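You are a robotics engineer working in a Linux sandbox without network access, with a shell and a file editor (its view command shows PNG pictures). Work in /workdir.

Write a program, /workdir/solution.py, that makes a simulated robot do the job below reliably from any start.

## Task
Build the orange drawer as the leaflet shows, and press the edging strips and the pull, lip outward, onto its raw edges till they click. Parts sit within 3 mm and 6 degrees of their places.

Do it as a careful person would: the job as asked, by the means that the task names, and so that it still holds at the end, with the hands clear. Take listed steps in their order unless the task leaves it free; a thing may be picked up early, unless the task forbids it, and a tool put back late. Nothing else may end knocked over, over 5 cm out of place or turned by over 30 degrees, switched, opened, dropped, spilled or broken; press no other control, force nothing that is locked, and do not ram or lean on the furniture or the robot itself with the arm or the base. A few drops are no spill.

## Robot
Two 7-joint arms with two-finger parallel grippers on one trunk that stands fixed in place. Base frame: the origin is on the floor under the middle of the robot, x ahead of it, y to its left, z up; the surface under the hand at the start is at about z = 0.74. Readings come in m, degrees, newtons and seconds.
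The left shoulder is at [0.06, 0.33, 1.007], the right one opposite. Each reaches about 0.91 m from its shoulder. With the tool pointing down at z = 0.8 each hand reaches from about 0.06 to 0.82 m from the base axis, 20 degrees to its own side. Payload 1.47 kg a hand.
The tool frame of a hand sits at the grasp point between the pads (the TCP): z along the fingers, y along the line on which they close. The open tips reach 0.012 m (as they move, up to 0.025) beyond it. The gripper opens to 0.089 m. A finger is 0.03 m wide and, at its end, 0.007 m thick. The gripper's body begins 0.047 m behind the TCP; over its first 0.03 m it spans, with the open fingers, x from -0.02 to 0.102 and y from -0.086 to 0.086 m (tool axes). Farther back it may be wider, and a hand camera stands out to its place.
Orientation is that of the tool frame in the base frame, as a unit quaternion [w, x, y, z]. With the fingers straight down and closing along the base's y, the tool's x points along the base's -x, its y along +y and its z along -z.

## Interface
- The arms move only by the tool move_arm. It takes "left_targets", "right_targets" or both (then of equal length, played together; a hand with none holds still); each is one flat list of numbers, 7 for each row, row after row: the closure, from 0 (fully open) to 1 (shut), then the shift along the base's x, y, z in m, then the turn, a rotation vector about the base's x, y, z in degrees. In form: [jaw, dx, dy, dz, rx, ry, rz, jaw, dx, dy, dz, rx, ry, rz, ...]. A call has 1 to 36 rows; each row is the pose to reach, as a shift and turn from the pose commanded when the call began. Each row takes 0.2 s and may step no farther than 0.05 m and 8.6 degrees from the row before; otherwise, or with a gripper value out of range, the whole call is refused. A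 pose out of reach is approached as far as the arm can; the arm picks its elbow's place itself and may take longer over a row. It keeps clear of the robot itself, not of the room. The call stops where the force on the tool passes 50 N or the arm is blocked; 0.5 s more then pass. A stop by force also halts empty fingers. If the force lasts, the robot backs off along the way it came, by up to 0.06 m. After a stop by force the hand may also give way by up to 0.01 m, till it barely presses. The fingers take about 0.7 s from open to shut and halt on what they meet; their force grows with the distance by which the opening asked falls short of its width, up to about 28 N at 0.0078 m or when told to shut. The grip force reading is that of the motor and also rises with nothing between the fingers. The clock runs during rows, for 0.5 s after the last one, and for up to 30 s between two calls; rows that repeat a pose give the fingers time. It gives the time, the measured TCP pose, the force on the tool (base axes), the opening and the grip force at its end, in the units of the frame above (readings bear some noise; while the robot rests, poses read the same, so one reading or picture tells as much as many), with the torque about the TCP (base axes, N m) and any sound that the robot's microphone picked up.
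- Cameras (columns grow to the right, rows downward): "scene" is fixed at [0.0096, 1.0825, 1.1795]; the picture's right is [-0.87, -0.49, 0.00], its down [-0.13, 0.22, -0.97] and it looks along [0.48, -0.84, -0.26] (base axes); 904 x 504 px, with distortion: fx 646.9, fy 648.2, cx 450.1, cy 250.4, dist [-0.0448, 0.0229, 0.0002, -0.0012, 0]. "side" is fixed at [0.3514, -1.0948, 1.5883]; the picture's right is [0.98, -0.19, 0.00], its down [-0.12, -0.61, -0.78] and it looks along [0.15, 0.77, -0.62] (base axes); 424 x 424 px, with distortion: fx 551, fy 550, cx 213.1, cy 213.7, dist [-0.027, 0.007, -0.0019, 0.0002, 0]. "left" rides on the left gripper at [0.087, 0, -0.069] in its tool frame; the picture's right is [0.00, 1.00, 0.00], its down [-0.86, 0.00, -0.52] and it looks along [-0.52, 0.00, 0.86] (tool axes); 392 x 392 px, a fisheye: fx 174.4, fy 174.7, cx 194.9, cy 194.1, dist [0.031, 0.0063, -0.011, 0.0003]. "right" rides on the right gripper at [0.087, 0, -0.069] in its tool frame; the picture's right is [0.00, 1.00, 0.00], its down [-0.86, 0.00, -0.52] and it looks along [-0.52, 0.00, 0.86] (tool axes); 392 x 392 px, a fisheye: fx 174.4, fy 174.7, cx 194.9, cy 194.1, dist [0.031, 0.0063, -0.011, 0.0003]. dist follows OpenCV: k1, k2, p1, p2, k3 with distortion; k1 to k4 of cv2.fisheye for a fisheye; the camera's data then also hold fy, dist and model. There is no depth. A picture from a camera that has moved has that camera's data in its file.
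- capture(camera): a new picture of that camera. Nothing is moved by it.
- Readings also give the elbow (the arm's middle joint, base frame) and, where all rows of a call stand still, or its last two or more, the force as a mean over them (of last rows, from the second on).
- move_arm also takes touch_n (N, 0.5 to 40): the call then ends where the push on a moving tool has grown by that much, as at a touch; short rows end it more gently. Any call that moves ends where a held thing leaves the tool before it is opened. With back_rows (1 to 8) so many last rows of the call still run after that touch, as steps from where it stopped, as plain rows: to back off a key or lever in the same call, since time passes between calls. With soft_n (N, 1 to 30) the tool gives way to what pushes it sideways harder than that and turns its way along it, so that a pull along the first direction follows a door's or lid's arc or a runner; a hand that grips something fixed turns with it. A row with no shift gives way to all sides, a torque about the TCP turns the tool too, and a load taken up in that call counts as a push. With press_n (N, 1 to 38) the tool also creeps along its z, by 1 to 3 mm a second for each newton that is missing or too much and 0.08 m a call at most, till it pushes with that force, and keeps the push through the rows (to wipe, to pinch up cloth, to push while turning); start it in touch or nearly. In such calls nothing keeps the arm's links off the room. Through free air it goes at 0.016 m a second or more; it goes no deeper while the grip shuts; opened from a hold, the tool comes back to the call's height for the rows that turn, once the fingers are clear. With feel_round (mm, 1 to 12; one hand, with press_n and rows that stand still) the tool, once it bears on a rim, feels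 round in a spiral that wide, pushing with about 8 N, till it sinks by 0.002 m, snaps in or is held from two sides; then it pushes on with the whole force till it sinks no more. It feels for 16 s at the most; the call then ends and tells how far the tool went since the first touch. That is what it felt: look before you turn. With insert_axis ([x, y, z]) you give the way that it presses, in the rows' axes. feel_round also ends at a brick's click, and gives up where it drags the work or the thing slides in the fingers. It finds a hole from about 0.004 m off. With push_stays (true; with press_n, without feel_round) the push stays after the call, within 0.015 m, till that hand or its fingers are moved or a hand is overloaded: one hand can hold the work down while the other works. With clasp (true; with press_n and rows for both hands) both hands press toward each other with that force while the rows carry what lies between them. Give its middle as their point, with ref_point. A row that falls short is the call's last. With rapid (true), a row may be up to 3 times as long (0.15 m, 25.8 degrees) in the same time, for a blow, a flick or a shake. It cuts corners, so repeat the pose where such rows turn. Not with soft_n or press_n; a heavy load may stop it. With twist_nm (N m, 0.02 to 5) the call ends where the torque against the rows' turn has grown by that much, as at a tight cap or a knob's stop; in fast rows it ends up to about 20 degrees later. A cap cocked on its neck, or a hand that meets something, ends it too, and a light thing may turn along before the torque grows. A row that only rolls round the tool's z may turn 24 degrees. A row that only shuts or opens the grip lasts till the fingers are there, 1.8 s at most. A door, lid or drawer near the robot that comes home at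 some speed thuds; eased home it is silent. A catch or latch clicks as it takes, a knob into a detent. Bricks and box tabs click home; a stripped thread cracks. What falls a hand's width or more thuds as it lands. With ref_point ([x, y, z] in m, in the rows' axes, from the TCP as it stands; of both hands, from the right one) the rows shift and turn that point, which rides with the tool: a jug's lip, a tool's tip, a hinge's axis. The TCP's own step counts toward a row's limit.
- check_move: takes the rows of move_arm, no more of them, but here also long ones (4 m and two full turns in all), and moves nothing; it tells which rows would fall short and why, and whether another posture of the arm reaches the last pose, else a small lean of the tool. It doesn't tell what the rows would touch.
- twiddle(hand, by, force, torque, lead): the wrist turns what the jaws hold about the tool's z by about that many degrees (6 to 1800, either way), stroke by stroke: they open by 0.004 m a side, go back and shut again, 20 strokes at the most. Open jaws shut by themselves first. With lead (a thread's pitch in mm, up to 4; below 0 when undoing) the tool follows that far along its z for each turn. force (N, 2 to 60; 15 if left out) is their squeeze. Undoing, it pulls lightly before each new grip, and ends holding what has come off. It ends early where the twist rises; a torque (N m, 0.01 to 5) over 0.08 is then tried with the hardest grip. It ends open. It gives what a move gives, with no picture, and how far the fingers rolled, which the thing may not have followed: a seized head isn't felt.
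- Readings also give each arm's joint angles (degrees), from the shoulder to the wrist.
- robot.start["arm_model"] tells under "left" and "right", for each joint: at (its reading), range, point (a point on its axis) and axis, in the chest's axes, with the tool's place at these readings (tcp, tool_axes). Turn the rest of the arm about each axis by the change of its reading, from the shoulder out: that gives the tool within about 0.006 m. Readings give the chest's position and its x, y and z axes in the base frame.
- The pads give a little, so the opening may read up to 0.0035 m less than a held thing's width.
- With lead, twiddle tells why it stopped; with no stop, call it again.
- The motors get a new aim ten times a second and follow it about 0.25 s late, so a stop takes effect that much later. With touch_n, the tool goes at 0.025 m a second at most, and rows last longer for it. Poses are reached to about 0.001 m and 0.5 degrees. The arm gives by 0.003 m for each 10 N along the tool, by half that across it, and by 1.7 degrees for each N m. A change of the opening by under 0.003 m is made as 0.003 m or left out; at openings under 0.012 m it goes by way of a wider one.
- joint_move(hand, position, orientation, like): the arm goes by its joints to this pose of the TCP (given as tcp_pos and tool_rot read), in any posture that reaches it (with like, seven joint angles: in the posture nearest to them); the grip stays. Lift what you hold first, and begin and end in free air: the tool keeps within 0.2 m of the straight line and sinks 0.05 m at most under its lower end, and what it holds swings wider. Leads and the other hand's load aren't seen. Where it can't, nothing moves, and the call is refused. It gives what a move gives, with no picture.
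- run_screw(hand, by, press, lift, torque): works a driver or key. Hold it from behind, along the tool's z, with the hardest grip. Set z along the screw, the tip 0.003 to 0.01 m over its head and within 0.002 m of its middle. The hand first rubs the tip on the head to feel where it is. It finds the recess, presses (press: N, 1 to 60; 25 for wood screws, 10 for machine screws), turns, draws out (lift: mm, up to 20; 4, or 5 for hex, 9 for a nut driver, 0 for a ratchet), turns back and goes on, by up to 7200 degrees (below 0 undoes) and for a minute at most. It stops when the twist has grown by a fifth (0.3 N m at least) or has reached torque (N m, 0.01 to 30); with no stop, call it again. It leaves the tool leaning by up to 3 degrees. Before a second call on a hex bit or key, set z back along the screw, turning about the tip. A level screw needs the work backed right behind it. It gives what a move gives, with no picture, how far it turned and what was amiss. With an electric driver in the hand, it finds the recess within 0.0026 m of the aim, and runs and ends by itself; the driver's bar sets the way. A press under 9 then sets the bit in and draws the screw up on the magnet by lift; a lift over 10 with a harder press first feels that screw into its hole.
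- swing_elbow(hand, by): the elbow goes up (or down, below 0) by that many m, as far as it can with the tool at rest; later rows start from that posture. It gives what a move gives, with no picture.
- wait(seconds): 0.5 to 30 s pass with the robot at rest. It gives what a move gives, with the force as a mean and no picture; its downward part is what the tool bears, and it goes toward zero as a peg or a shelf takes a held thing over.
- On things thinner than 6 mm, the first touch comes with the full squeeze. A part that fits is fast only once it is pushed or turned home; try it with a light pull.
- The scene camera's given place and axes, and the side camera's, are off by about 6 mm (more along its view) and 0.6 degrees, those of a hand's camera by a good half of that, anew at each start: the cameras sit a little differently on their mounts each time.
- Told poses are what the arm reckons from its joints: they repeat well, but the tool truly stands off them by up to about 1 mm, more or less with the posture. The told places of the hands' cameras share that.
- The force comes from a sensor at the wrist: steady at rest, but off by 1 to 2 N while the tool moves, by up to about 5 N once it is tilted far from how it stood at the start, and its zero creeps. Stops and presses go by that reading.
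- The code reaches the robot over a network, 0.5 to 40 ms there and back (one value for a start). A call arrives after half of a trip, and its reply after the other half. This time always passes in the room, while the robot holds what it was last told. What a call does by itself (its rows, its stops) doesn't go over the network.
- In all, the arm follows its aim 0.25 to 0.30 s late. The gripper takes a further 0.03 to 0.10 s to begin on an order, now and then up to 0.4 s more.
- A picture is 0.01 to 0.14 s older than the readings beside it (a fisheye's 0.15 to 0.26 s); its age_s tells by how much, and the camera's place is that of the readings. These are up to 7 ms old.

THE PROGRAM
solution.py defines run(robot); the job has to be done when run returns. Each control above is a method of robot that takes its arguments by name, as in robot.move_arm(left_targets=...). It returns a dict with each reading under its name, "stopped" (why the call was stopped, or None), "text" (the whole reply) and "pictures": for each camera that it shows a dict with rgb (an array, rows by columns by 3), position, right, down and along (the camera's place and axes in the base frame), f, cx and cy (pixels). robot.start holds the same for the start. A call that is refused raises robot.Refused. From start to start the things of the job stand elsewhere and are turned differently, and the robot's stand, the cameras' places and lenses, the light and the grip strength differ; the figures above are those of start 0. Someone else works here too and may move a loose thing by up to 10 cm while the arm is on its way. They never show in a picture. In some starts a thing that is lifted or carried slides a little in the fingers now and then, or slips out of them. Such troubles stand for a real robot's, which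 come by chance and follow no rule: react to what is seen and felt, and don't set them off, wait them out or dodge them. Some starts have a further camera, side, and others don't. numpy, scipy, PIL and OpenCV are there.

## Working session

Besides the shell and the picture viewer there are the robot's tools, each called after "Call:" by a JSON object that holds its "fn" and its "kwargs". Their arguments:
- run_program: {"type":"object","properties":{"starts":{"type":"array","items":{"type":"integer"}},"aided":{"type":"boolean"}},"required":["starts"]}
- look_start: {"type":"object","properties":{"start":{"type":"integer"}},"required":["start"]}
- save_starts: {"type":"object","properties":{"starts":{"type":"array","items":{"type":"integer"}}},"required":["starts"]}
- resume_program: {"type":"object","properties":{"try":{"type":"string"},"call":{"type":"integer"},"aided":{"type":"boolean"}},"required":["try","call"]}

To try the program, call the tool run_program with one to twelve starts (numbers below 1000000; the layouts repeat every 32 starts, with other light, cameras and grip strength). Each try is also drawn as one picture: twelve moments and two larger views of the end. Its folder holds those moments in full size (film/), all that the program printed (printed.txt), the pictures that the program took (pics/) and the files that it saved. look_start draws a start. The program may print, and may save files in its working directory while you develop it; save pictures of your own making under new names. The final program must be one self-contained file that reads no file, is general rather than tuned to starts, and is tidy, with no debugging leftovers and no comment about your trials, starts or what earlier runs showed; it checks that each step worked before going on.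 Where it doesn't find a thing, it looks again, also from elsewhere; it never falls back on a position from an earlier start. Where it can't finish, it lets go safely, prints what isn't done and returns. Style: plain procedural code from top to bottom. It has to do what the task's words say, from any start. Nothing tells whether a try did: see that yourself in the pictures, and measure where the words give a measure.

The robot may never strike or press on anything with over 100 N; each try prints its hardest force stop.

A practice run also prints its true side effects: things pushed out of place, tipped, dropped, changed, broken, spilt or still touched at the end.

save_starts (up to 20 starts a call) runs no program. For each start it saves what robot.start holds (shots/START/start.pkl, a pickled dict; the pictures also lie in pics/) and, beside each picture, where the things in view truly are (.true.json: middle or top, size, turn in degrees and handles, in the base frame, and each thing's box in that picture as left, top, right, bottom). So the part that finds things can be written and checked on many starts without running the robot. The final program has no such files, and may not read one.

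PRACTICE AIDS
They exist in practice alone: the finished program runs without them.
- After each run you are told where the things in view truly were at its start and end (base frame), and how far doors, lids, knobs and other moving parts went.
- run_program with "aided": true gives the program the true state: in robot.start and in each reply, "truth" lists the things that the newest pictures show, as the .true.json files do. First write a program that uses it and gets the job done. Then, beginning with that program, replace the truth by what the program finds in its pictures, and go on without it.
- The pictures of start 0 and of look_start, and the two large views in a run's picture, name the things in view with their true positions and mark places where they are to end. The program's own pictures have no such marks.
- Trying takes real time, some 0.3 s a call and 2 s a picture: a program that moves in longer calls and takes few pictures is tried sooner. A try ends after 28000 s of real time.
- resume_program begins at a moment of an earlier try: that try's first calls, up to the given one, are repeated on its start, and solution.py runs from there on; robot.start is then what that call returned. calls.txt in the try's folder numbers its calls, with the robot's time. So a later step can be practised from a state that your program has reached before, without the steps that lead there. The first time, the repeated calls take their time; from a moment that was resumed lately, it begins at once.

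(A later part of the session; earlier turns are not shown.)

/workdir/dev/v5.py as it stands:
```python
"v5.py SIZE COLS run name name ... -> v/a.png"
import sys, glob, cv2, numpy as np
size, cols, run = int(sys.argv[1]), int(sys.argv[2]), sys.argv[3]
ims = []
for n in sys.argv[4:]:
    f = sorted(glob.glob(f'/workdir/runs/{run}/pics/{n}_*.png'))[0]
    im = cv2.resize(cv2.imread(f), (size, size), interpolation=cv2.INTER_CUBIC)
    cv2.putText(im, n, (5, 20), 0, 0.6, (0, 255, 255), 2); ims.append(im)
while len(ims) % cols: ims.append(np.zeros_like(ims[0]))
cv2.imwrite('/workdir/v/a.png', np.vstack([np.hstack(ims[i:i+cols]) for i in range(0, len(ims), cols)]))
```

View /workdir/v/a.png

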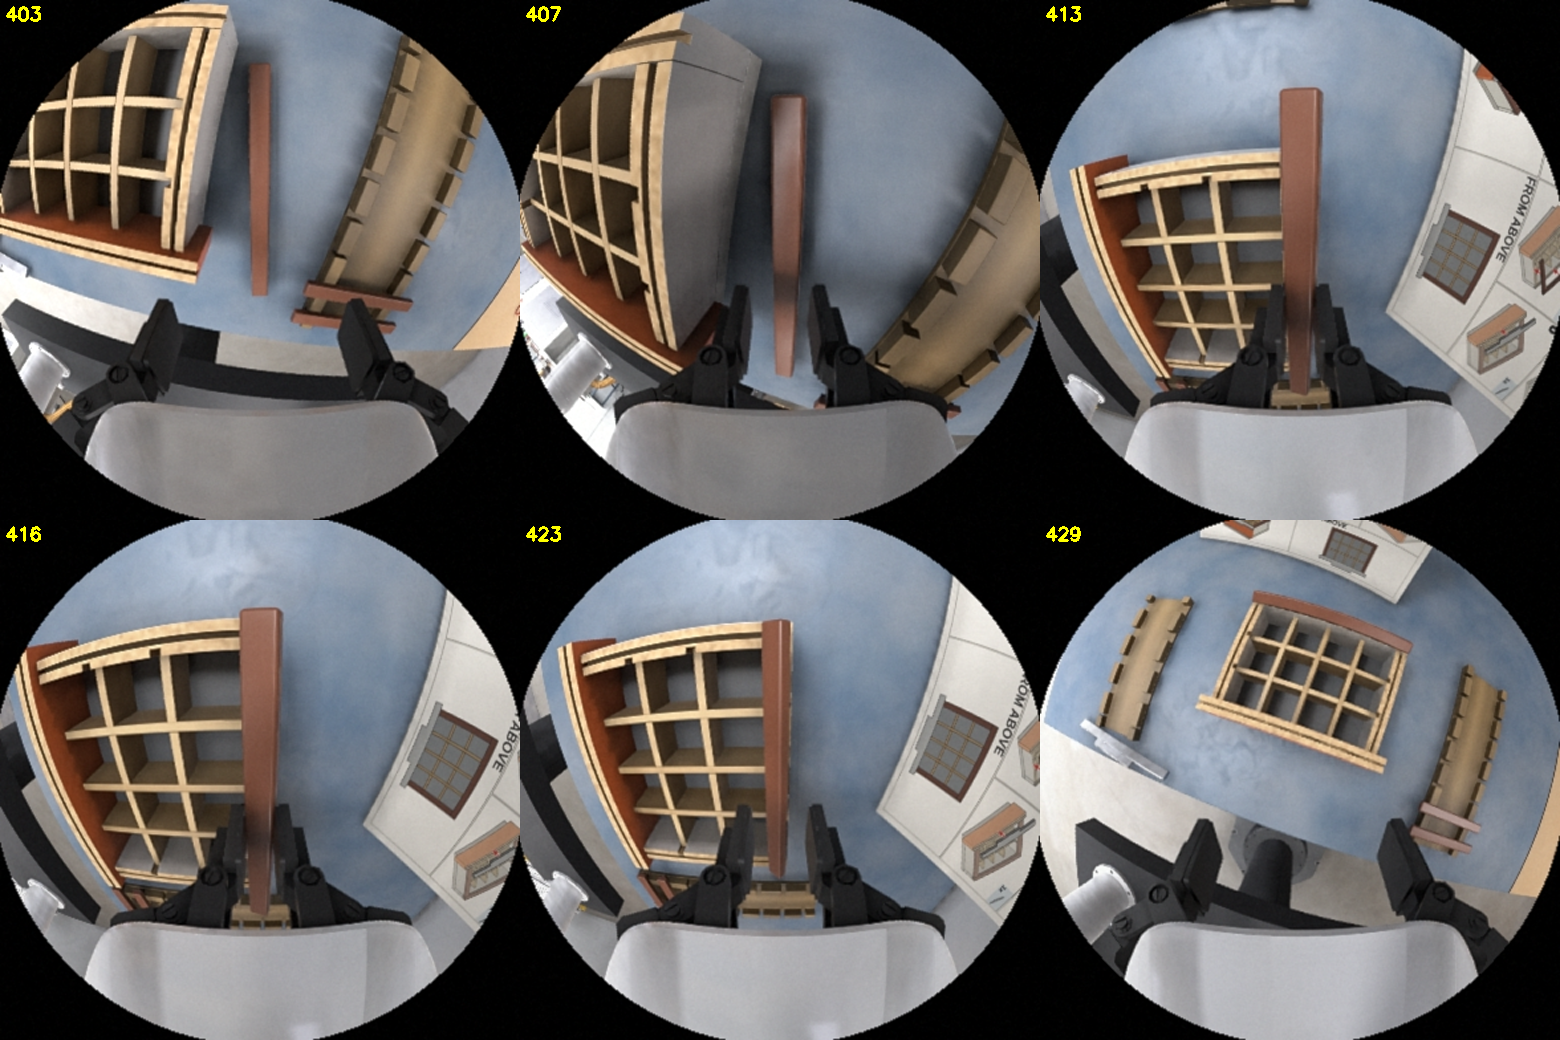

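Call:
{"fn": "run_program", "kwargs": {"starts": [112,113,114,115,116,117,118,119,120,121,122,123]}}

```text
start 112: the program ran to its end; ended at 1058 s after 612 calls; force stops 0; side effects: none; picture: runs/020_start112/film.png
truly, at the start (base frame, m): drawer bottom middle [0.505, 0.058, 0.753], turned -9.0 degrees; orange drawer front middle [0.58, 0.365, 0.775], turned -90.0 degrees; long drawer back middle [0.635, 0.288, 0.765], turned 85.0 degrees; slotted drawer side middle [0.47, 0.365, 0.771], turned -90.0 degrees; slotted drawer side middle [0.415, 0.365, 0.771], turned -90.0 degrees; long divider middle [0.599, -0.215, 0.765], turned -90.0 degrees; long divider middle [0.638, -0.215, 0.765], turned -90.0 degrees; short divider middle [0.482, -0.215, 0.765], turned -90.0 degrees; short divider middle [0.521, -0.215, 0.765], turned -90.0 degrees; short divider middle [0.56, -0.215, 0.765], turned -90.0 degrees; short edging strip middle [0.317, 0.001, 0.747], turned 98.0 degrees; short edging strip middle [0.404, -0.215, 0.761], turned -90.0 degrees; long edging strip middle [0.413, -0.312, 0.747], turned -1.0 degrees; edge pull strip middle [0.359, 0.365, 0.761], turned -90.0 degrees
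truly, at the end (base frame, m): drawer bottom middle [0.505, 0.058, 0.753], turned -8.0 degrees; orange drawer front middle [0.493, -0.02, 0.785], turned 172.0 degrees; long drawer back middle [0.516, 0.135, 0.781], turned -8.0 degrees; slotted drawer side middle [0.408, 0.072, 0.781], turned -98.0 degrees; slotted drawer side middle [0.602, 0.044, 0.781], turned 82.0 degrees; long divider middle [0.508, 0.081, 0.775], turned 172.0 degrees; long divider middle [0.501, 0.034, 0.775], turned 172.0 degrees; short divider middle [0.459, 0.065, 0.775], turned -98.0 degrees; short divider middle [0.505, 0.058, 0.775], turned -98.0 degrees; short divider middle [0.55, 0.051, 0.775], turned -98.0 degrees; short edging strip middle [0.408, 0.072, 0.808], turned 82.0 degrees; short edging strip middle [0.602, 0.044, 0.808], turned -98.0 degrees; long edging strip middle [0.516, 0.135, 0.808], turned -8.0 degrees; edge pull strip middle [0.493, -0.027, 0.816], turned -8.0 degrees
Trouble: the long divider slipped out of the fingers
Trouble: the short divider slipped out of the fingers
The drawer is built.

start 113: the program ran to its end; ended at 1197 s after 686 calls; force stops 0; side effects: none; picture: runs/020_start113/film.png
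truly, at the start (base frame, m): drawer bottom middle [0.602, 0.062, 0.753], turned 15.0 degrees; orange drawer front middle [0.719, 0.369, 0.773], turned 1.0 degrees; long drawer back middle [0.576, 0.368, 0.771], turned -90.0 degrees; slotted drawer side middle [0.705, 0.271, 0.765], turned 30.0 degrees; slotted drawer side middle [0.465, 0.365, 0.771], turned -90.0 degrees; long divider middle [0.649, -0.215, 0.765], turned -90.0 degrees; long divider middle [0.688, -0.215, 0.765], turned -90.0 degrees; short divider middle [0.532, -0.215, 0.765], turned -90.0 degrees; short divider middle [0.571, -0.215, 0.765], turned -90.0 degrees; short divider middle [0.61, -0.215, 0.765], turned -90.0 degrees; short edging strip middle [0.383, -0.242, 0.754], turned -108.0 degrees; short edging strip middle [0.394, -0.05, 0.747], turned -49.0 degrees; long edging strip middle [0.493, -0.215, 0.761], turned -90.0 degrees; edge pull strip middle [0.409, 0.365, 0.761], turned -90.0 degrees
truly, at the end (base frame, m): drawer bottom middle [0.52, 0.065, 0.753], turned 22.0 degrees; orange drawer front middle [0.549, -0.008, 0.785], turned 22.0 degrees; long drawer back middle [0.491, 0.138, 0.781], turned -158.0 degrees; slotted drawer side middle [0.429, 0.03, 0.781], turned -68.0 degrees; slotted drawer side middle [0.611, 0.102, 0.781], turned 112.0 degrees; long divider middle [0.511, 0.087, 0.775], turned -158.0 degrees; long divider middle [0.528, 0.044, 0.775], turned -158.0 degrees; short divider middle [0.52, 0.066, 0.775], turned -68.0 degrees; short divider middle [0.477, 0.049, 0.775], turned -68.0 degrees; short divider middle [0.563, 0.083, 0.775], turned -68.0 degrees; short edging strip middle [0.611, 0.102, 0.808], turned -68.0 degrees; short edging strip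 middle [0.429, 0.03, 0.808], turned 112.0 degrees; long edging strip middle [0.491, 0.138, 0.808], turned -158.0 degrees; edge pull strip middle [0.551, -0.014, 0.816], turned 22.0 degrees
Trouble: the fingers did not get round the short strip
Trouble: the fingers did not get round the short strip
The drawer is built.

start 114: the program ran to its end; ended at 580 s after 288 calls; force stops 0; side effects: none; picture: runs/020_start114/film.png
truly, at the start (base frame, m): drawer bottom middle [0.384, 0.097, 0.753], turned -52.0 degrees; orange drawer front middle [0.48, 0.415, 0.775], turned -90.0 degrees; long drawer back middle [0.425, 0.415, 0.771], turned -90.0 degrees; slotted drawer side middle [0.571, 0.202, 0.765], turned 93.0 degrees; slotted drawer side middle [0.552, 0.454, 0.765], turned 71.0 degrees; long divider middle [0.499, -0.165, 0.765], turned -90.0 degrees; long divider middle [0.538, -0.165, 0.765], turned -90.0 degrees; short divider middle [0.382, -0.165, 0.765], turned -90.0 degrees; short divider middle [0.421, -0.151, 0.765], turned -90.0 degrees; short divider middle [0.46, -0.165, 0.765], turned -90.0 degrees; short edging strip middle [0.207, -0.127, 0.747], turned -83.0 degrees; short edging strip middle [0.304, -0.165, 0.761], turned -90.0 degrees; long edging strip middle [0.343, -0.165, 0.761], turned -90.0 degrees; edge pull strip middle [0.259, 0.415, 0.761], turned -90.0 degrees; leaflet middle [0.754, 0.112, 0.873], turned -96.0 degrees
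truly, at the end (base frame, m): drawer bottom middle [0.384, 0.097, 0.753], turned -52.0 degrees; orange drawer front middle [0.481, 0.416, 0.775], turned -90.0 degrees; long drawer back middle [0.442, 0.414, 0.768], turned -90.0 degrees; slotted drawer side middle [0.571, 0.202, 0.765], turned 93.0 degrees; slotted drawer side middle [0.552, 0.454, 0.765], turned 71.0 degrees; long divider middle [0.499, -0.165, 0.765], turned -90.0 degrees; long divider middle [0.538, -0.165, 0.765], turned -90.0 degrees; short divider middle [0.382, -0.165, 0.765], turned -90.0 degrees; short divider middle [0.421, -0.151, 0.765], turned -90.0 degrees; short divider middle [0.46, -0.165, 0.765], turned -90.0 degrees; short edging strip middle [0.207, -0.127, 0.747], turned -83.0 degrees; short edging strip middle [0.304, -0.165, 0.761], turned -90.0 degrees; long edging strip middle [0.343, -0.165, 0.761], turned -90.0 degrees; edge pull strip middle [0.259, 0.415, 0.761], turned -90.0 degrees
Trouble: the back slipped out of the fingers
Trouble: the back slipped out of the fingers
Trouble: the fingers did not get round the back
Trouble: the fingers did not get round the back
Trouble: the fingers did not get round the back
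Trouble: the fingers did not get round the back
Not done: back, side, side, front, long divider, long divider, short divider, short divider, short divider, long strip, short strip, short strip, pull

start 115: the program ran to its end; ended at 1110 s after 636 calls; force stops 0; side effects: none; picture: runs/020_start115/film.png
truly, at the start (base frame, m): drawer bottom middle [0.622, -0.061, 0.753], turned -83.0 degrees; orange drawer front middle [0.777, 0.093, 0.769], turned 106.0 degrees; long drawer back middle [0.512, 0.098, 0.765], turned 174.0 degrees; slotted drawer side middle [0.462, -0.053, 0.765], turned 62.0 degrees; slotted drawer side middle [0.515, 0.265, 0.771], turned -90.0 degrees; long divider middle [0.699, -0.315, 0.765], turned -90.0 degrees; long divider middle [0.738, -0.315, 0.765], turned -90.0 degrees; short divider middle [0.582, -0.315, 0.765], turned -90.0 degrees; short divider middle [0.621, -0.315, 0.765], turned -90.0 degrees; short divider middle [0.66, -0.315, 0.765], turned -90.0 degrees; short edging strip middle [0.434, -0.406, 0.747], turned 121.0 degrees; short edging strip middle [0.504, -0.315, 0.761], turned -90.0 degrees; long edging strip middle [0.543, -0.315, 0.761], turned -90.0 degrees; edge pull strip middle [0.459, 0.265, 0.761], turned -90.0 degrees
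truly, at the end (base frame, m): drawer bottom middle [0.538, -0.059, 0.753], turned -82.0 degrees; orange drawer front middle [0.459, -0.071, 0.785], turned 98.0 degrees; long drawer back middle [0.615, -0.048, 0.781], turned 98.0 degrees; slotted drawer side middle [0.523, 0.038, 0.781], turned -172.0 degrees; slotted drawer side middle [0.552, -0.156, 0.781], turned 8.0 degrees; long divider middle [0.561, -0.056, 0.775], turned -82.0 degrees; long divider middle [0.514, -0.062, 0.775], turned -82.0 degrees; short divider middle [0.538, -0.059, 0.775], turned -172.0 degrees; short divider middle [0.531, -0.013, 0.775], turned -172.0 degrees; short divider middle [0.544, -0.104, 0.775], turned -172.0 degrees; short edging strip middle [0.552, -0.156, 0.808], turned -172.0 degrees; short edging strip middle [0.523, 0.038, 0.808], turned -172.0 degrees; long edging strip middle [0.615, -0.048, 0.808], turned -82.0 degrees; edge pull strip middle [0.453, -0.072, 0.816], turned -82.0 degrees
Trouble: the pull slipped out of the fingers
The drawer is built.

start 116: the program ran to its end; ended at 1540 s after 844 calls; force stops 0; side effects: none; picture: runs/020_start116/film.png
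truly, at the start (base frame, m): drawer bottom middle [0.55, 0.113, 0.753], turned 178.0 degrees; orange drawer front middle [0.745, 0.496, 0.769], turned -54.0 degrees; long drawer back middle [0.727, 0.227, 0.765], turned 91.0 degrees; slotted drawer side middle [0.52, 0.415, 0.771], turned -90.0 degrees; slotted drawer side middle [0.464, 0.327, 0.769], turned -92.0 degrees; long divider middle [0.649, -0.165, 0.765], turned -90.0 degrees; long divider middle [0.688, -0.165, 0.765], turned -90.0 degrees; short divider middle [0.532, -0.165, 0.765], turned -90.0 degrees; short divider middle [0.571, -0.165, 0.765], turned -90.0 degrees; short divider middle [0.61, -0.165, 0.765], turned -90.0 degrees; short edging strip middle [0.4, 0.05, 0.747], turned -79.0 degrees; short edging strip middle [0.406, -0.257, 0.747], turned 150.0 degrees; long edging strip middle [0.56, -0.023, 0.747], turned 178.0 degrees; edge pull strip middle [0.409, 0.415, 0.761], turned -90.0 degrees
truly, at the end (base frame, m): drawer bottom middle [0.505, 0.106, 0.753], turned 178.0 degrees; orange drawer front middle [0.508, 0.184, 0.785], turned -2.0 degrees; long drawer back middle [0.503, 0.028, 0.781], turned 178.0 degrees; slotted drawer side middle [0.408, 0.109, 0.781], turned -92.0 degrees; slotted drawer side middle [0.603, 0.102, 0.781], turned 88.0 degrees; long divider middle [0.505, 0.082, 0.775], turned 178.0 degrees; long divider middle [0.506, 0.129, 0.775], turned 178.0 degrees; short divider middle [0.505, 0.106, 0.775], turned -92.0 degrees; short divider middle [0.551, 0.104, 0.775], turned -92.0 degrees; short divider middle [0.46, 0.107, 0.775], turned -92.0 degrees; short edging strip middle [0.603, 0.102, 0.808], turned -92.0 degrees; short edging strip middle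 [0.408, 0.109, 0.808], turned -92.0 degrees; long edging strip middle [0.503, 0.028, 0.808], turned 178.0 degrees; edge pull strip middle [0.508, 0.191, 0.816], turned 178.0 degrees
Trouble: the drawer is no longer where it was seen
Trouble: the fingers did not get round the short strip
Trouble: the fingers did not get round the short strip
Trouble: the fingers did not get round the short strip
Trouble: the fingers did not get round the short strip
The drawer is built.

start 117: the program ran to its end; ended at 1173 s after 663 calls; force stops 0; side effects: none; picture: runs/020_start117/film.png
truly, at the start (base frame, m): drawer bottom middle [0.623, 0.028, 0.753], turned 99.0 degrees; orange drawer front middle [0.704, 0.403, 0.773], turned 25.0 degrees; long drawer back middle [0.601, 0.25, 0.765], turned -2.0 degrees; slotted drawer side middle [0.52, 0.365, 0.771], turned -90.0 degrees; slotted drawer side middle [0.498, 0.192, 0.765], turned 165.0 degrees; long divider middle [0.649, -0.215, 0.765], turned -90.0 degrees; long divider middle [0.688, -0.215, 0.765], turned -90.0 degrees; short divider middle [0.532, -0.215, 0.765], turned -90.0 degrees; short divider middle [0.571, -0.215, 0.765], turned -90.0 degrees; short divider middle [0.61, -0.215, 0.765], turned -90.0 degrees; short edging strip middle [0.415, -0.215, 0.761], turned -90.0 degrees; short edging strip middle [0.454, -0.215, 0.761], turned -90.0 degrees; long edging strip middle [0.493, -0.215, 0.761], turned -90.0 degrees; edge pull strip middle [0.379, 0.225, 0.746], turned 85.0 degrees; leaflet middle [0.845, 0.03, 0.873], turned -91.0 degrees
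truly, at the end (base frame, m): drawer bottom middle [0.602, 0.027, 0.753], turned 99.0 degrees; orange drawer front middle [0.68, 0.04, 0.785], turned -81.0 degrees; long drawer back middle [0.525, 0.015, 0.781], turned -81.0 degrees; slotted drawer side middle [0.586, 0.124, 0.781], turned -171.0 degrees; slotted drawer side middle [0.618, -0.069, 0.781], turned 9.0 degrees; long divider middle [0.579, 0.023, 0.775], turned -81.0 degrees; long divider middle [0.625, 0.031, 0.775], turned -81.0 degrees; short divider middle [0.594, 0.073, 0.775], turned -170.0 degrees; short divider middle [0.609, -0.018, 0.775], turned -170.0 degrees; short divider middle [0.602, 0.027, 0.775], turned -170.0 degrees; short edging strip middle [0.586, 0.124, 0.808], turned -171.0 degrees; short edging strip middle [0.618, -0.069, 0.808], turned -171.0 degrees; long edging strip middle [0.525, 0.015, 0.808], turned -81.0 degrees; edge pull strip middle [0.686, 0.041, 0.816], turned 99.0 degrees
Trouble: the short strip slipped out of the fingers
Trouble: the short strip does not sit in its place
The drawer is built.

start 118: the program ran to its end; ended at 1662 s after 859 calls; force stops 0; side effects: none; picture: runs/020_start118/film.png
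truly, at the start (base frame, m): drawer bottom middle [0.627, 0.108, 0.753], turned -79.0 degrees; orange drawer front middle [0.804, 0.221, 0.769], turned -89.0 degrees; long drawer back middle [0.676, 0.46, 0.769], turned 95.0 degrees; slotted drawer side middle [0.663, 0.279, 0.765], turned 15.0 degrees; slotted drawer side middle [0.515, 0.365, 0.771], turned -90.0 degrees; long divider middle [0.699, -0.215, 0.765], turned -90.0 degrees; long divider middle [0.738, -0.215, 0.765], turned -90.0 degrees; short divider middle [0.582, -0.215, 0.765], turned -90.0 degrees; short divider middle [0.621, -0.215, 0.765], turned -90.0 degrees; short divider middle [0.66, -0.215, 0.765], turned -90.0 degrees; short edging strip middle [0.465, -0.215, 0.761], turned -90.0 degrees; short edging strip middle [0.504, -0.215, 0.761], turned -90.0 degrees; long edging strip middle [0.447, -0.008, 0.747], turned 72.0 degrees; edge pull strip middle [0.459, 0.365, 0.761], turned -90.0 degrees
truly, at the end (base frame, m): drawer bottom middle [0.506, 0.107, 0.753], turned -78.0 degrees; orange drawer front middle [0.429, 0.091, 0.785], turned -78.0 degrees; long drawer back middle [0.583, 0.123, 0.781], turned -78.0 degrees; slotted drawer side middle [0.487, 0.203, 0.781], turned -168.0 degrees; slotted drawer side middle [0.526, 0.011, 0.781], turned 12.0 degrees; long divider middle [0.667, -0.216, 0.777], turned -90.0 degrees; long divider middle [0.738, -0.215, 0.765], turned -90.0 degrees; short divider middle [0.582, -0.215, 0.765], turned -90.0 degrees; short divider middle [0.621, -0.215, 0.765], turned -90.0 degrees; short divider middle [0.659, -0.215, 0.765], turned -90.0 degrees; short edging strip middle [0.465, -0.215, 0.761], turned -90.0 degrees; short edging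 strip middle [0.504, -0.215, 0.761], turned -90.0 degrees; long edging strip middle [0.52, -0.34, 0.747], turned 0.0 degrees; edge pull strip middle [0.459, 0.365, 0.761], turned -90.0 degrees
Trouble: the long divider slipped out of the fingers
Trouble: no long divider is to be seen
Trouble: no long divider is to be seen
Trouble: no long divider is to be seen
Trouble: no long divider is to be seen
Trouble: no long divider is to be seen
Not done: long divider, long divider, short divider, short divider, short divider, long strip, short strip, short strip, pull

start 119: the program ran to its end; ended at 1113 s after 638 calls; force stops 0; side effects: none; picture: runs/020_start119/film.png
truly, at the start (base frame, m): drawer bottom middle [0.502, 0.11, 0.753], turned 112.0 degrees; orange drawer front middle [0.691, 0.274, 0.769], turned 94.0 degrees; long drawer back middle [0.575, 0.415, 0.771], turned -90.0 degrees; slotted drawer side middle [0.52, 0.415, 0.771], turned -90.0 degrees; slotted drawer side middle [0.675, 0.495, 0.765], turned 15.0 degrees; long divider middle [0.649, -0.165, 0.765], turned -90.0 degrees; long divider middle [0.688, -0.165, 0.765], turned -90.0 degrees; short divider middle [0.532, -0.165, 0.765], turned -90.0 degrees; short divider middle [0.571, -0.165, 0.765], turned -90.0 degrees; short divider middle [0.61, -0.165, 0.765], turned -90.0 degrees; short edging strip middle [0.371, -0.109, 0.748], turned -99.0 degrees; short edging strip middle [0.7, 0.02, 0.747], turned -86.0 degrees; long edging strip middle [0.493, -0.165, 0.761], turned -90.0 degrees; edge pull strip middle [0.409, 0.415, 0.761], turned -90.0 degrees
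truly, at the end (base frame, m): drawer bottom middle [0.502, 0.111, 0.753], turned 112.0 degrees; orange drawer front middle [0.575, 0.14, 0.785], turned 112.0 degrees; long drawer back middle [0.429, 0.082, 0.781], turned 112.0 degrees; slotted drawer side middle [0.538, 0.02, 0.781], turned 22.0 degrees; slotted drawer side middle [0.465, 0.202, 0.781], turned -158.0 degrees; long divider middle [0.48, 0.102, 0.775], turned -68.0 degrees; long divider middle [0.524, 0.119, 0.775], turned -68.0 degrees; short divider middle [0.502, 0.111, 0.775], turned -158.0 degrees; short divider middle [0.519, 0.068, 0.775], turned -158.0 degrees; short divider middle [0.485, 0.153, 0.775], turned -158.0 degrees; short edging strip middle [0.465, 0.202, 0.808], turned -158.0 degrees; short edging strip middle [0.538, 0.02, 0.808], turned -158.0 degrees; long edging strip middle [0.429, 0.082, 0.808], turned -68.0 degrees; edge pull strip middle [0.581, 0.142, 0.816], turned 112.0 degrees
Trouble: the short strip slipped out of the fingers
Trouble: the short strip slipped out of the fingers
The drawer is built.

start 120: the program ran to its end; ended at 954 s after 547 calls; force stops 0; side effects: none; picture: runs/020_start120/film.png
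truly, at the start (base frame, m): drawer bottom middle [0.625, -0.019, 0.753], turned 11.0 degrees; orange drawer front middle [0.828, 0.357, 0.769], turned 114.0 degrees; long drawer back middle [0.675, 0.315, 0.771], turned -90.0 degrees; slotted drawer side middle [0.62, 0.315, 0.771], turned -90.0 degrees; slotted drawer side middle [0.565, 0.315, 0.771], turned -90.0 degrees; long divider middle [0.749, -0.265, 0.765], turned -90.0 degrees; long divider middle [0.788, -0.265, 0.765], turned -90.0 degrees; short divider middle [0.632, -0.265, 0.765], turned -90.0 degrees; short divider middle [0.671, -0.265, 0.765], turned -90.0 degrees; short divider middle [0.71, -0.265, 0.765], turned -90.0 degrees; short edging strip middle [0.515, -0.265, 0.761], turned -90.0 degrees; short edging strip middle [0.554, -0.265, 0.761], turned -90.0 degrees; long edging strip middle [0.593, -0.265, 0.761], turned -90.0 degrees; edge pull strip middle [0.509, 0.315, 0.761], turned -90.0 degrees
truly, at the end (base frame, m): drawer bottom middle [0.574, -0.018, 0.753], turned 11.0 degrees; orange drawer front middle [0.589, -0.096, 0.785], turned -169.0 degrees; long drawer back middle [0.559, 0.058, 0.781], turned 11.0 degrees; slotted drawer side middle [0.67, 0.001, 0.781], turned 101.0 degrees; slotted drawer side middle [0.478, -0.037, 0.781], turned -79.0 degrees; long divider middle [0.569, 0.005, 0.775], turned -169.0 degrees; long divider middle [0.578, -0.041, 0.775], turned -169.0 degrees; short divider middle [0.574, -0.018, 0.775], turned -79.0 degrees; short divider middle [0.528, -0.027, 0.775], turned -79.0 degrees; short divider middle [0.619, -0.009, 0.775], turned -79.0 degrees; short edging strip middle [0.67, 0.001, 0.808], turned -79.0 degrees; short edging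 strip middle [0.478, -0.037, 0.808], turned -79.0 degrees; long edging strip middle [0.559, 0.058, 0.808], turned -169.0 degrees; edge pull strip middle [0.591, -0.102, 0.816], turned 11.0 degrees
The drawer is built.

start 121: the program ran to its end; ended at 1070 s after 585 calls; force stops 0; side effects: none; picture: runs/020_start121/film.png
truly, at the start (base frame, m): drawer bottom middle [0.512, 0.088, 0.753], turned 170.0 degrees; orange drawer front middle [0.622, 0.538, 0.769], turned 7.0 degrees; long drawer back middle [0.561, 0.226, 0.765], turned 175.0 degrees; slotted drawer side middle [0.52, 0.415, 0.771], turned -90.0 degrees; slotted drawer side middle [0.465, 0.415, 0.771], turned -90.0 degrees; long divider middle [0.649, -0.165, 0.765], turned -90.0 degrees; long divider middle [0.688, -0.165, 0.765], turned -90.0 degrees; short divider middle [0.532, -0.165, 0.765], turned -90.0 degrees; short divider middle [0.571, -0.165, 0.765], turned -90.0 degrees; short divider middle [0.61, -0.165, 0.765], turned -90.0 degrees; short edging strip middle [0.415, -0.165, 0.761], turned -90.0 degrees; short edging strip middle [0.454, -0.165, 0.761], turned -90.0 degrees; long edging strip middle [0.493, -0.165, 0.761], turned -90.0 degrees; edge pull strip middle [0.376, 0.327, 0.752], turned 83.0 degrees
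truly, at the end (base frame, m): drawer bottom middle [0.512, 0.089, 0.753], turned 170.0 degrees; orange drawer front middle [0.527, 0.166, 0.785], turned -10.0 degrees; long drawer back middle [0.498, 0.012, 0.781], turned 170.0 degrees; slotted drawer side middle [0.608, 0.071, 0.781], turned 80.0 degrees; slotted drawer side middle [0.416, 0.106, 0.781], turned -100.0 degrees; long divider middle [0.508, 0.066, 0.775], turned 170.0 degrees; long divider middle [0.516, 0.112, 0.775], turned 170.0 degrees; short divider middle [0.512, 0.089, 0.775], turned -100.0 degrees; short divider middle [0.557, 0.08, 0.775], turned -100.0 degrees; short divider middle [0.467, 0.097, 0.775], turned -100.0 degrees; short edging strip middle [0.416, 0.106, 0.808], turned -100.0 degrees; short edging strip middle [0.608, 0.071, 0.808], turned -100.0 degrees; long edging strip middle [0.498, 0.012, 0.808], turned 170.0 degrees; edge pull strip middle [0.528, 0.173, 0.816], turned 170.0 degrees
Trouble: the fingers did not get round the pull
The drawer is built.

start 122: the program ran to its end; ended at 1180 s after 656 calls; force stops 0; side effects: none; picture: runs/020_start122/film.png
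truly, at the start (base frame, m): drawer bottom middle [0.688, 0.109, 0.753], turned 78.0 degrees; orange drawer front middle [0.68, 0.415, 0.775], turned -90.0 degrees; long drawer back middle [0.625, 0.415, 0.771], turned -90.0 degrees; slotted drawer side middle [0.752, 0.378, 0.765], turned -115.0 degrees; slotted drawer side middle [0.412, 0.398, 0.765], turned 95.0 degrees; long divider middle [0.699, -0.165, 0.765], turned -90.0 degrees; long divider middle [0.738, -0.165, 0.765], turned -90.0 degrees; short divider middle [0.582, -0.165, 0.765], turned -90.0 degrees; short divider middle [0.621, -0.165, 0.765], turned -90.0 degrees; short divider middle [0.66, -0.165, 0.765], turned -90.0 degrees; short edging strip middle [0.442, -0.012, 0.747], turned 100.0 degrees; short edging strip middle [0.412, -0.235, 0.747], turned 85.0 degrees; long edging strip middle [0.543, -0.165, 0.761], turned -90.0 degrees; edge pull strip middle [0.459, 0.415, 0.761], turned -90.0 degrees
truly, at the end (base frame, m): drawer bottom middle [0.481, 0.108, 0.753], turned 76.0 degrees; orange drawer front middle [0.558, 0.089, 0.785], turned 76.0 degrees; long drawer back middle [0.405, 0.127, 0.781], turned 76.0 degrees; slotted drawer side middle [0.504, 0.203, 0.781], turned 166.0 degrees; slotted drawer side middle [0.458, 0.013, 0.781], turned -14.0 degrees; long divider middle [0.458, 0.113, 0.775], turned -104.0 degrees; long divider middle [0.504, 0.102, 0.775], turned -104.0 degrees; short divider middle [0.481, 0.108, 0.775], turned 166.0 degrees; short divider middle [0.47, 0.063, 0.775], turned 166.0 degrees; short divider middle [0.492, 0.153, 0.775], turned 166.0 degrees; short edging strip middle [0.458, 0.013, 0.808], turned -14.0 degrees; short edging strip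 middle [0.504, 0.203, 0.808], turned -14.0 degrees; long edging strip middle [0.405, 0.127, 0.808], turned -104.0 degrees; edge pull strip middle [0.564, 0.087, 0.816], turned 76.0 degrees
The drawer is built.

start 123: the program ran to its end; ended at 950 s after 550 calls; force stops 0; side effects: none; picture: runs/020_start123/film.png
truly, at the start (base frame, m): drawer bottom middle [0.557, 0.1, 0.753], turned -173.0 degrees; orange drawer front middle [0.664, 0.349, 0.769], turned -91.0 degrees; long drawer back middle [0.575, 0.365, 0.771], turned -90.0 degrees; slotted drawer side middle [0.703, 0.272, 0.765], turned 89.0 degrees; slotted drawer side middle [0.465, 0.365, 0.771], turned -90.0 degrees; long divider middle [0.649, -0.215, 0.765], turned -90.0 degrees; long divider middle [0.688, -0.215, 0.765], turned -90.0 degrees; short divider middle [0.532, -0.215, 0.765], turned -90.0 degrees; short divider middle [0.571, -0.215, 0.765], turned -90.0 degrees; short divider middle [0.61, -0.215, 0.765], turned -90.0 degrees; short edging strip middle [0.415, -0.215, 0.761], turned -90.0 degrees; short edging strip middle [0.531, -0.086, 0.747], turned 162.0 degrees; long edging strip middle [0.373, -0.102, 0.747], turned 88.0 degrees; edge pull strip middle [0.409, 0.365, 0.761], turned -90.0 degrees; leaflet middle [0.845, 0.116, 0.873], turned -87.0 degrees
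truly, at the end (base frame, m): drawer bottom middle [0.497, 0.101, 0.753], turned -174.0 degrees; orange drawer front middle [0.488, 0.18, 0.785], turned -174.0 degrees; long drawer back middle [0.505, 0.024, 0.781], turned -174.0 degrees; slotted drawer side middle [0.399, 0.091, 0.781], turned -84.0 degrees; slotted drawer side middle [0.594, 0.112, 0.781], turned 96.0 degrees; long divider middle [0.5, 0.078, 0.775], turned -174.0 degrees; long divider middle [0.495, 0.125, 0.775], turned -174.0 degrees; short divider middle [0.497, 0.102, 0.775], turned -84.0 degrees; short divider middle [0.543, 0.107, 0.775], turned -84.0 degrees; short divider middle [0.452, 0.097, 0.775], turned -84.0 degrees; short edging strip middle [0.399, 0.091, 0.808], turned -84.0 degrees; short edging strip middle [0.594, 0.112, 0.808], turned -84.0 degrees; long edging strip middle [0.505, 0.024, 0.808], turned 6.0 degrees; edge pull strip middle [0.488, 0.186, 0.816], turned -174.0 degrees
The drawer is built.
```

```bash
cd /workdir; ls runs/020_start114/pics | grep png | sed 's/.png//; s/_left/L/; s/_right/R/' | tr '\n' ' '; echo; ls runs/020_start118/pics | grep png | sed 's/.png//; s/_left/L/; s/_right/R/' | tr '\n' ' ' | cut -c1-800
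```

```text
000L 000R 000_scene 000_side 006R 008R 010R 013R 015R 017R 020R 022R 025R 029L 032L 034L 037L 039L 042L 044L 046L 048L 051L 053L 055L 059R 061R 063R 066R 068R 070R 074L 076L 085R 087R 090R 093L 096L 098L 100L 102L 105L 107L 109L 111L 113L 116L 118L 120L 122L 124L 127L 129L 137R 139R 141R 145L 147L 149L 151L 153L 156L 158L 160L 162L 164L 166L 169L 171L 173L 175L 178L 184R 186R 188R 192L 194L 196L 198L 200L 203L 205L 207L 209L 211L 213L 215L 217L 219L 221L 224L 230R 232R 234R 238L 240L 242L 244L 246L 249L 251L 253L 255L 257L 259L 261L 263L 265L 267L 270L 276R 278R 280R 283L 285L 288L 290L 292L 295L 297L 299L 301L 303L 305L 307L 309L 311L 313L 315L 
000L 000R 000_scene 000_side 006R 008R 010R 013R 015R 018R 020R 023R 025R 029L 032L 034L 036L 039L 041L 043L 046L 048L 050L 053L 055L 059R 061R 063R 066R 068R 070R 073R 075R 077R 079R 082R 084R 087R 091R 105L 114R 116R 118R 122L 124L 131L 134L 142L 155L 157L 164L 167L 177L 192L 194L 199L 203L 213L 225L 227L 232L 236L 246L 259R 261R 267R 269R 271R 273R 275R 278R 280R 282R 284R 287R 289R 291R 293R 295R 297R 299R 301R 304R 306R 308R 310R 312R 314R 317L 320L 322L 324L 326L 328L 331R 333R 335R 337R 339R 341R 345L 347L 349L 351L 353L 356R 358R 360R 362R 365R 367R 369R 371R 373R 375R 378L 380L 382L 385L 387L 393L 396R 398R 400R 402R 404R 406R 409R 411R 413R 415R 417R 419R 421R 423R 425R 427R 429R 431R 433R 436R 438R 440R 442R 444R 446R 448R 450R 452R 454R 456R 458R 460R 463R 465R 468L 470L 472L 4
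```

View /workdir/runs/020_start114/film.png

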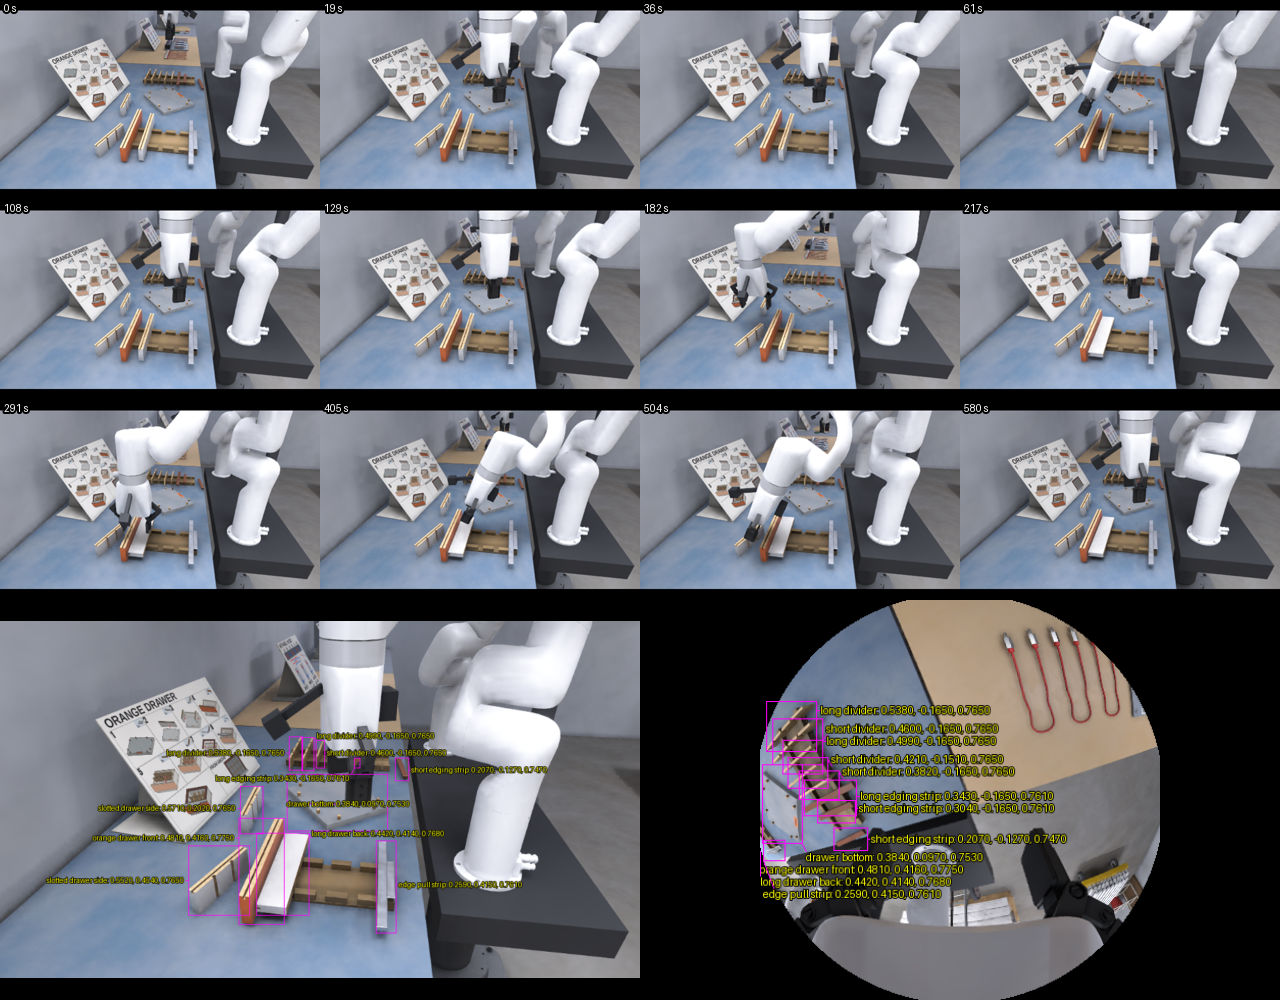

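```bash
cd /workdir && python3 dev/v5.py 520 3 020_start118 261 275 278 282 289 291
```

```text
(no output)
```

View /workdir/v/a.png

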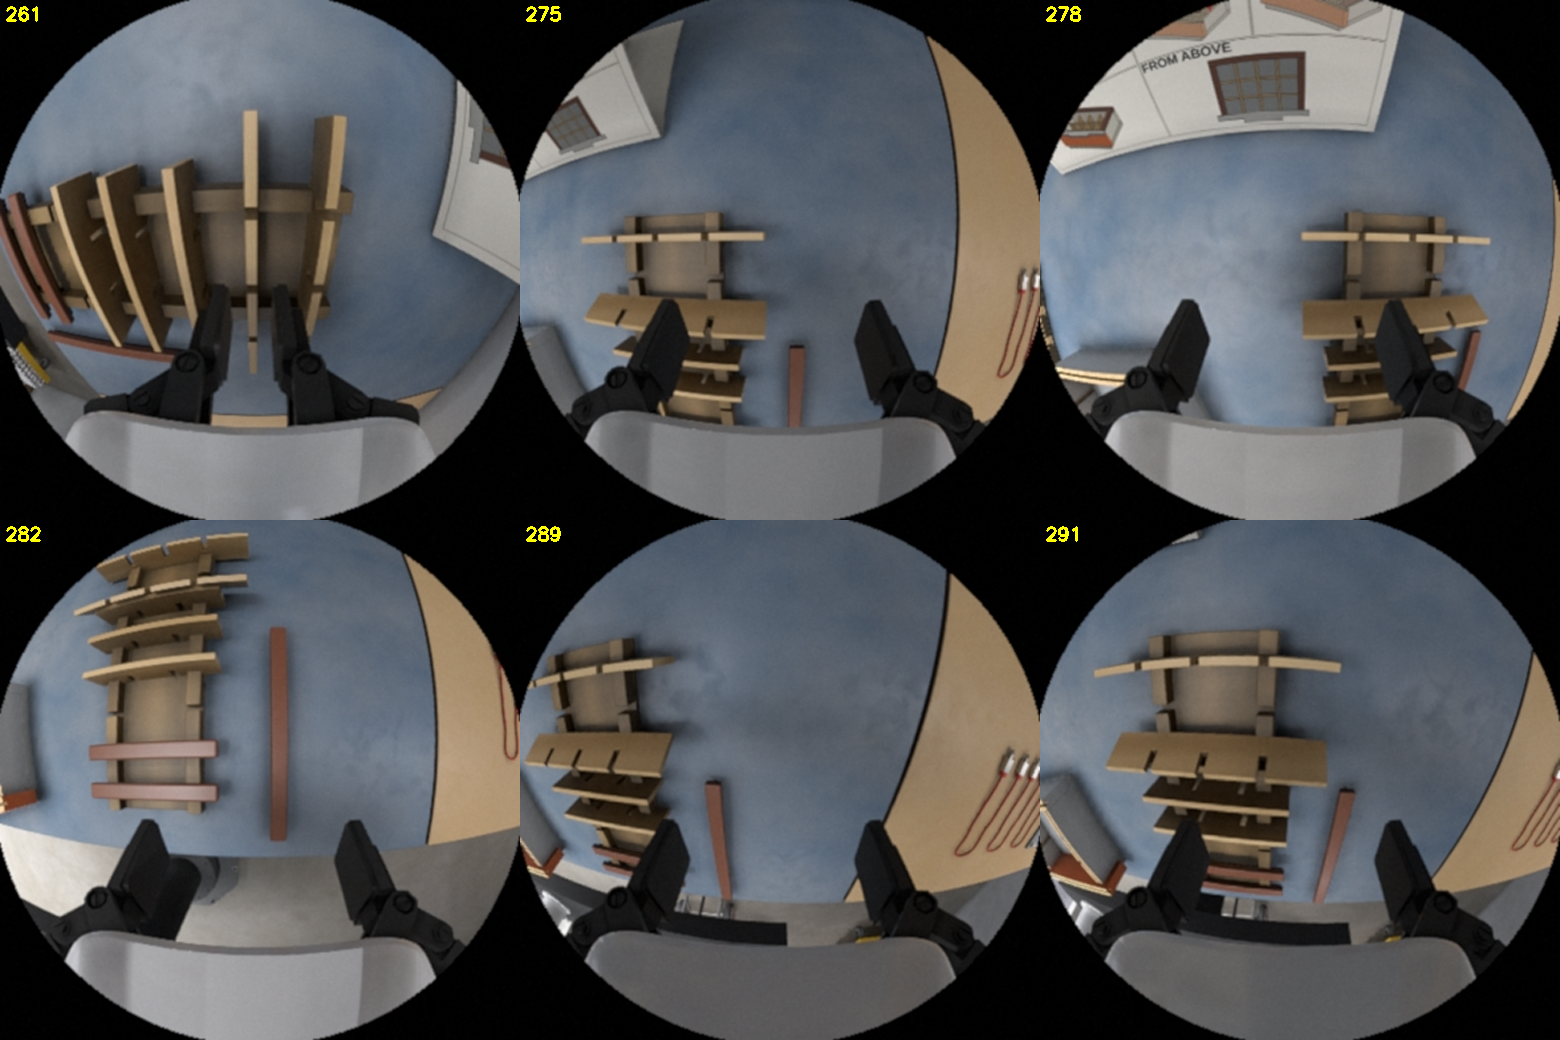

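```bash
cd /workdir && for s in 116 113 121; do ls runs/020_start$s/pics | grep png | sed 's/.png//; s/_left/L/; s/_right/R/' | tr '\n' ' ' | cut -c440-1500; echo; done
```

```text
334R 345R 357R 359R 364R 367R 376R 387R 390R 395R 398R 412R 423R 425R 430R 434R 445R 457R 459R 464R 467R 478R 490R 492R 494R 496R 498R 500R 502R 507R 511R 520R 536R 538R 540R 542R 544R 546R 548R 553R 555R 557R 560L 563L 565L 567L 569L 571L 573L 575L 577L 579L 583R 585R 587R 589R 591R 593R 595R 601R 603R 605R 608L 611L 613L 615L 617L 619L 621L 623L 625L 627L 631R 633R 635R 637R 639R 641R 643R 648R 650R 652R 655L 657L 659L 661L 663L 666L 668L 670L 672L 674L 677R 679R 681R 683R 685R 687R 692R 694R 696R 699L 701L 703L 706L 708L 710L 712L 714L 716L 718L 721R 723R 725R 727R 729R 732R 734R 740R 741L 743R 744L 752L 753R 755L 756R 763R 766R 777R 780R 787R 802R 804R 806R 808R 810R 812R 814R 820R 823R 832R 848L 850L 852L 854L 856L 858L 860L 866L 869L 876L 891L 893L 895L 897L 899L 

402R 415R 427R 429R 431R 433R 435R 437R 439R 445R 448R 455R 471R 473R 475R 477R 479R 481R 483R 489R 493R 504R 520R 522R 524R 526R 528R 530R 532R 537R 539R 541R 543R 546R 548R 550R 552R 554R 556R 558R 560R 562R 564R 567R 569R 571R 573R 575R 577R 582R 584R 586R 588R 590R 592R 594R 596R 599R 601R 603R 605R 607R 609R 611R 613R 615R 617R 619R 621R 627R 628L 630R 631L 640L 641R 643L 644R 655R 658R 665R 682L 684L 686L 688L 690L 693L 695L 700L 704L 711L 726L 728L 730L 736L 738L 

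432R 434R 436R 438R 440R 442R 445R 450R 453R 460R 476R 478R 480R 482R 484R 486R 488R 493R 496R 504R 520L 522L 524L 526L 529L 531L 533L 540R 542R 544R 547L 549L 552L 554L 556L 558L 560L 562L 564L 566L 569L 571L 573L 575L 577L 580L 582L 588L 589R 592L 593R 600R 603R 610R 627L 629L 631L 633L 635L 
```

```bash
cd /workdir && python3 dev/v5.py 392 4 020_start116 544 548 595 643 687 734 741 744 && cp v/a.png v/b1.png && python3 dev/v5.py 392 4 020_start113 528 532 577 621 && cp v/a.png v/b2.png && python3 dev/v5.py 392 4 020_start121 529 533 577 582 && python3 -c "
import cv2,numpy as np
cv2.imwrite('/workdir/v/a.png',np.vstack([cv2.imread('/workdir/v/'+f) for f in ('b1.png','b2.png','a.png')]))"
```

```text
(no output)
```

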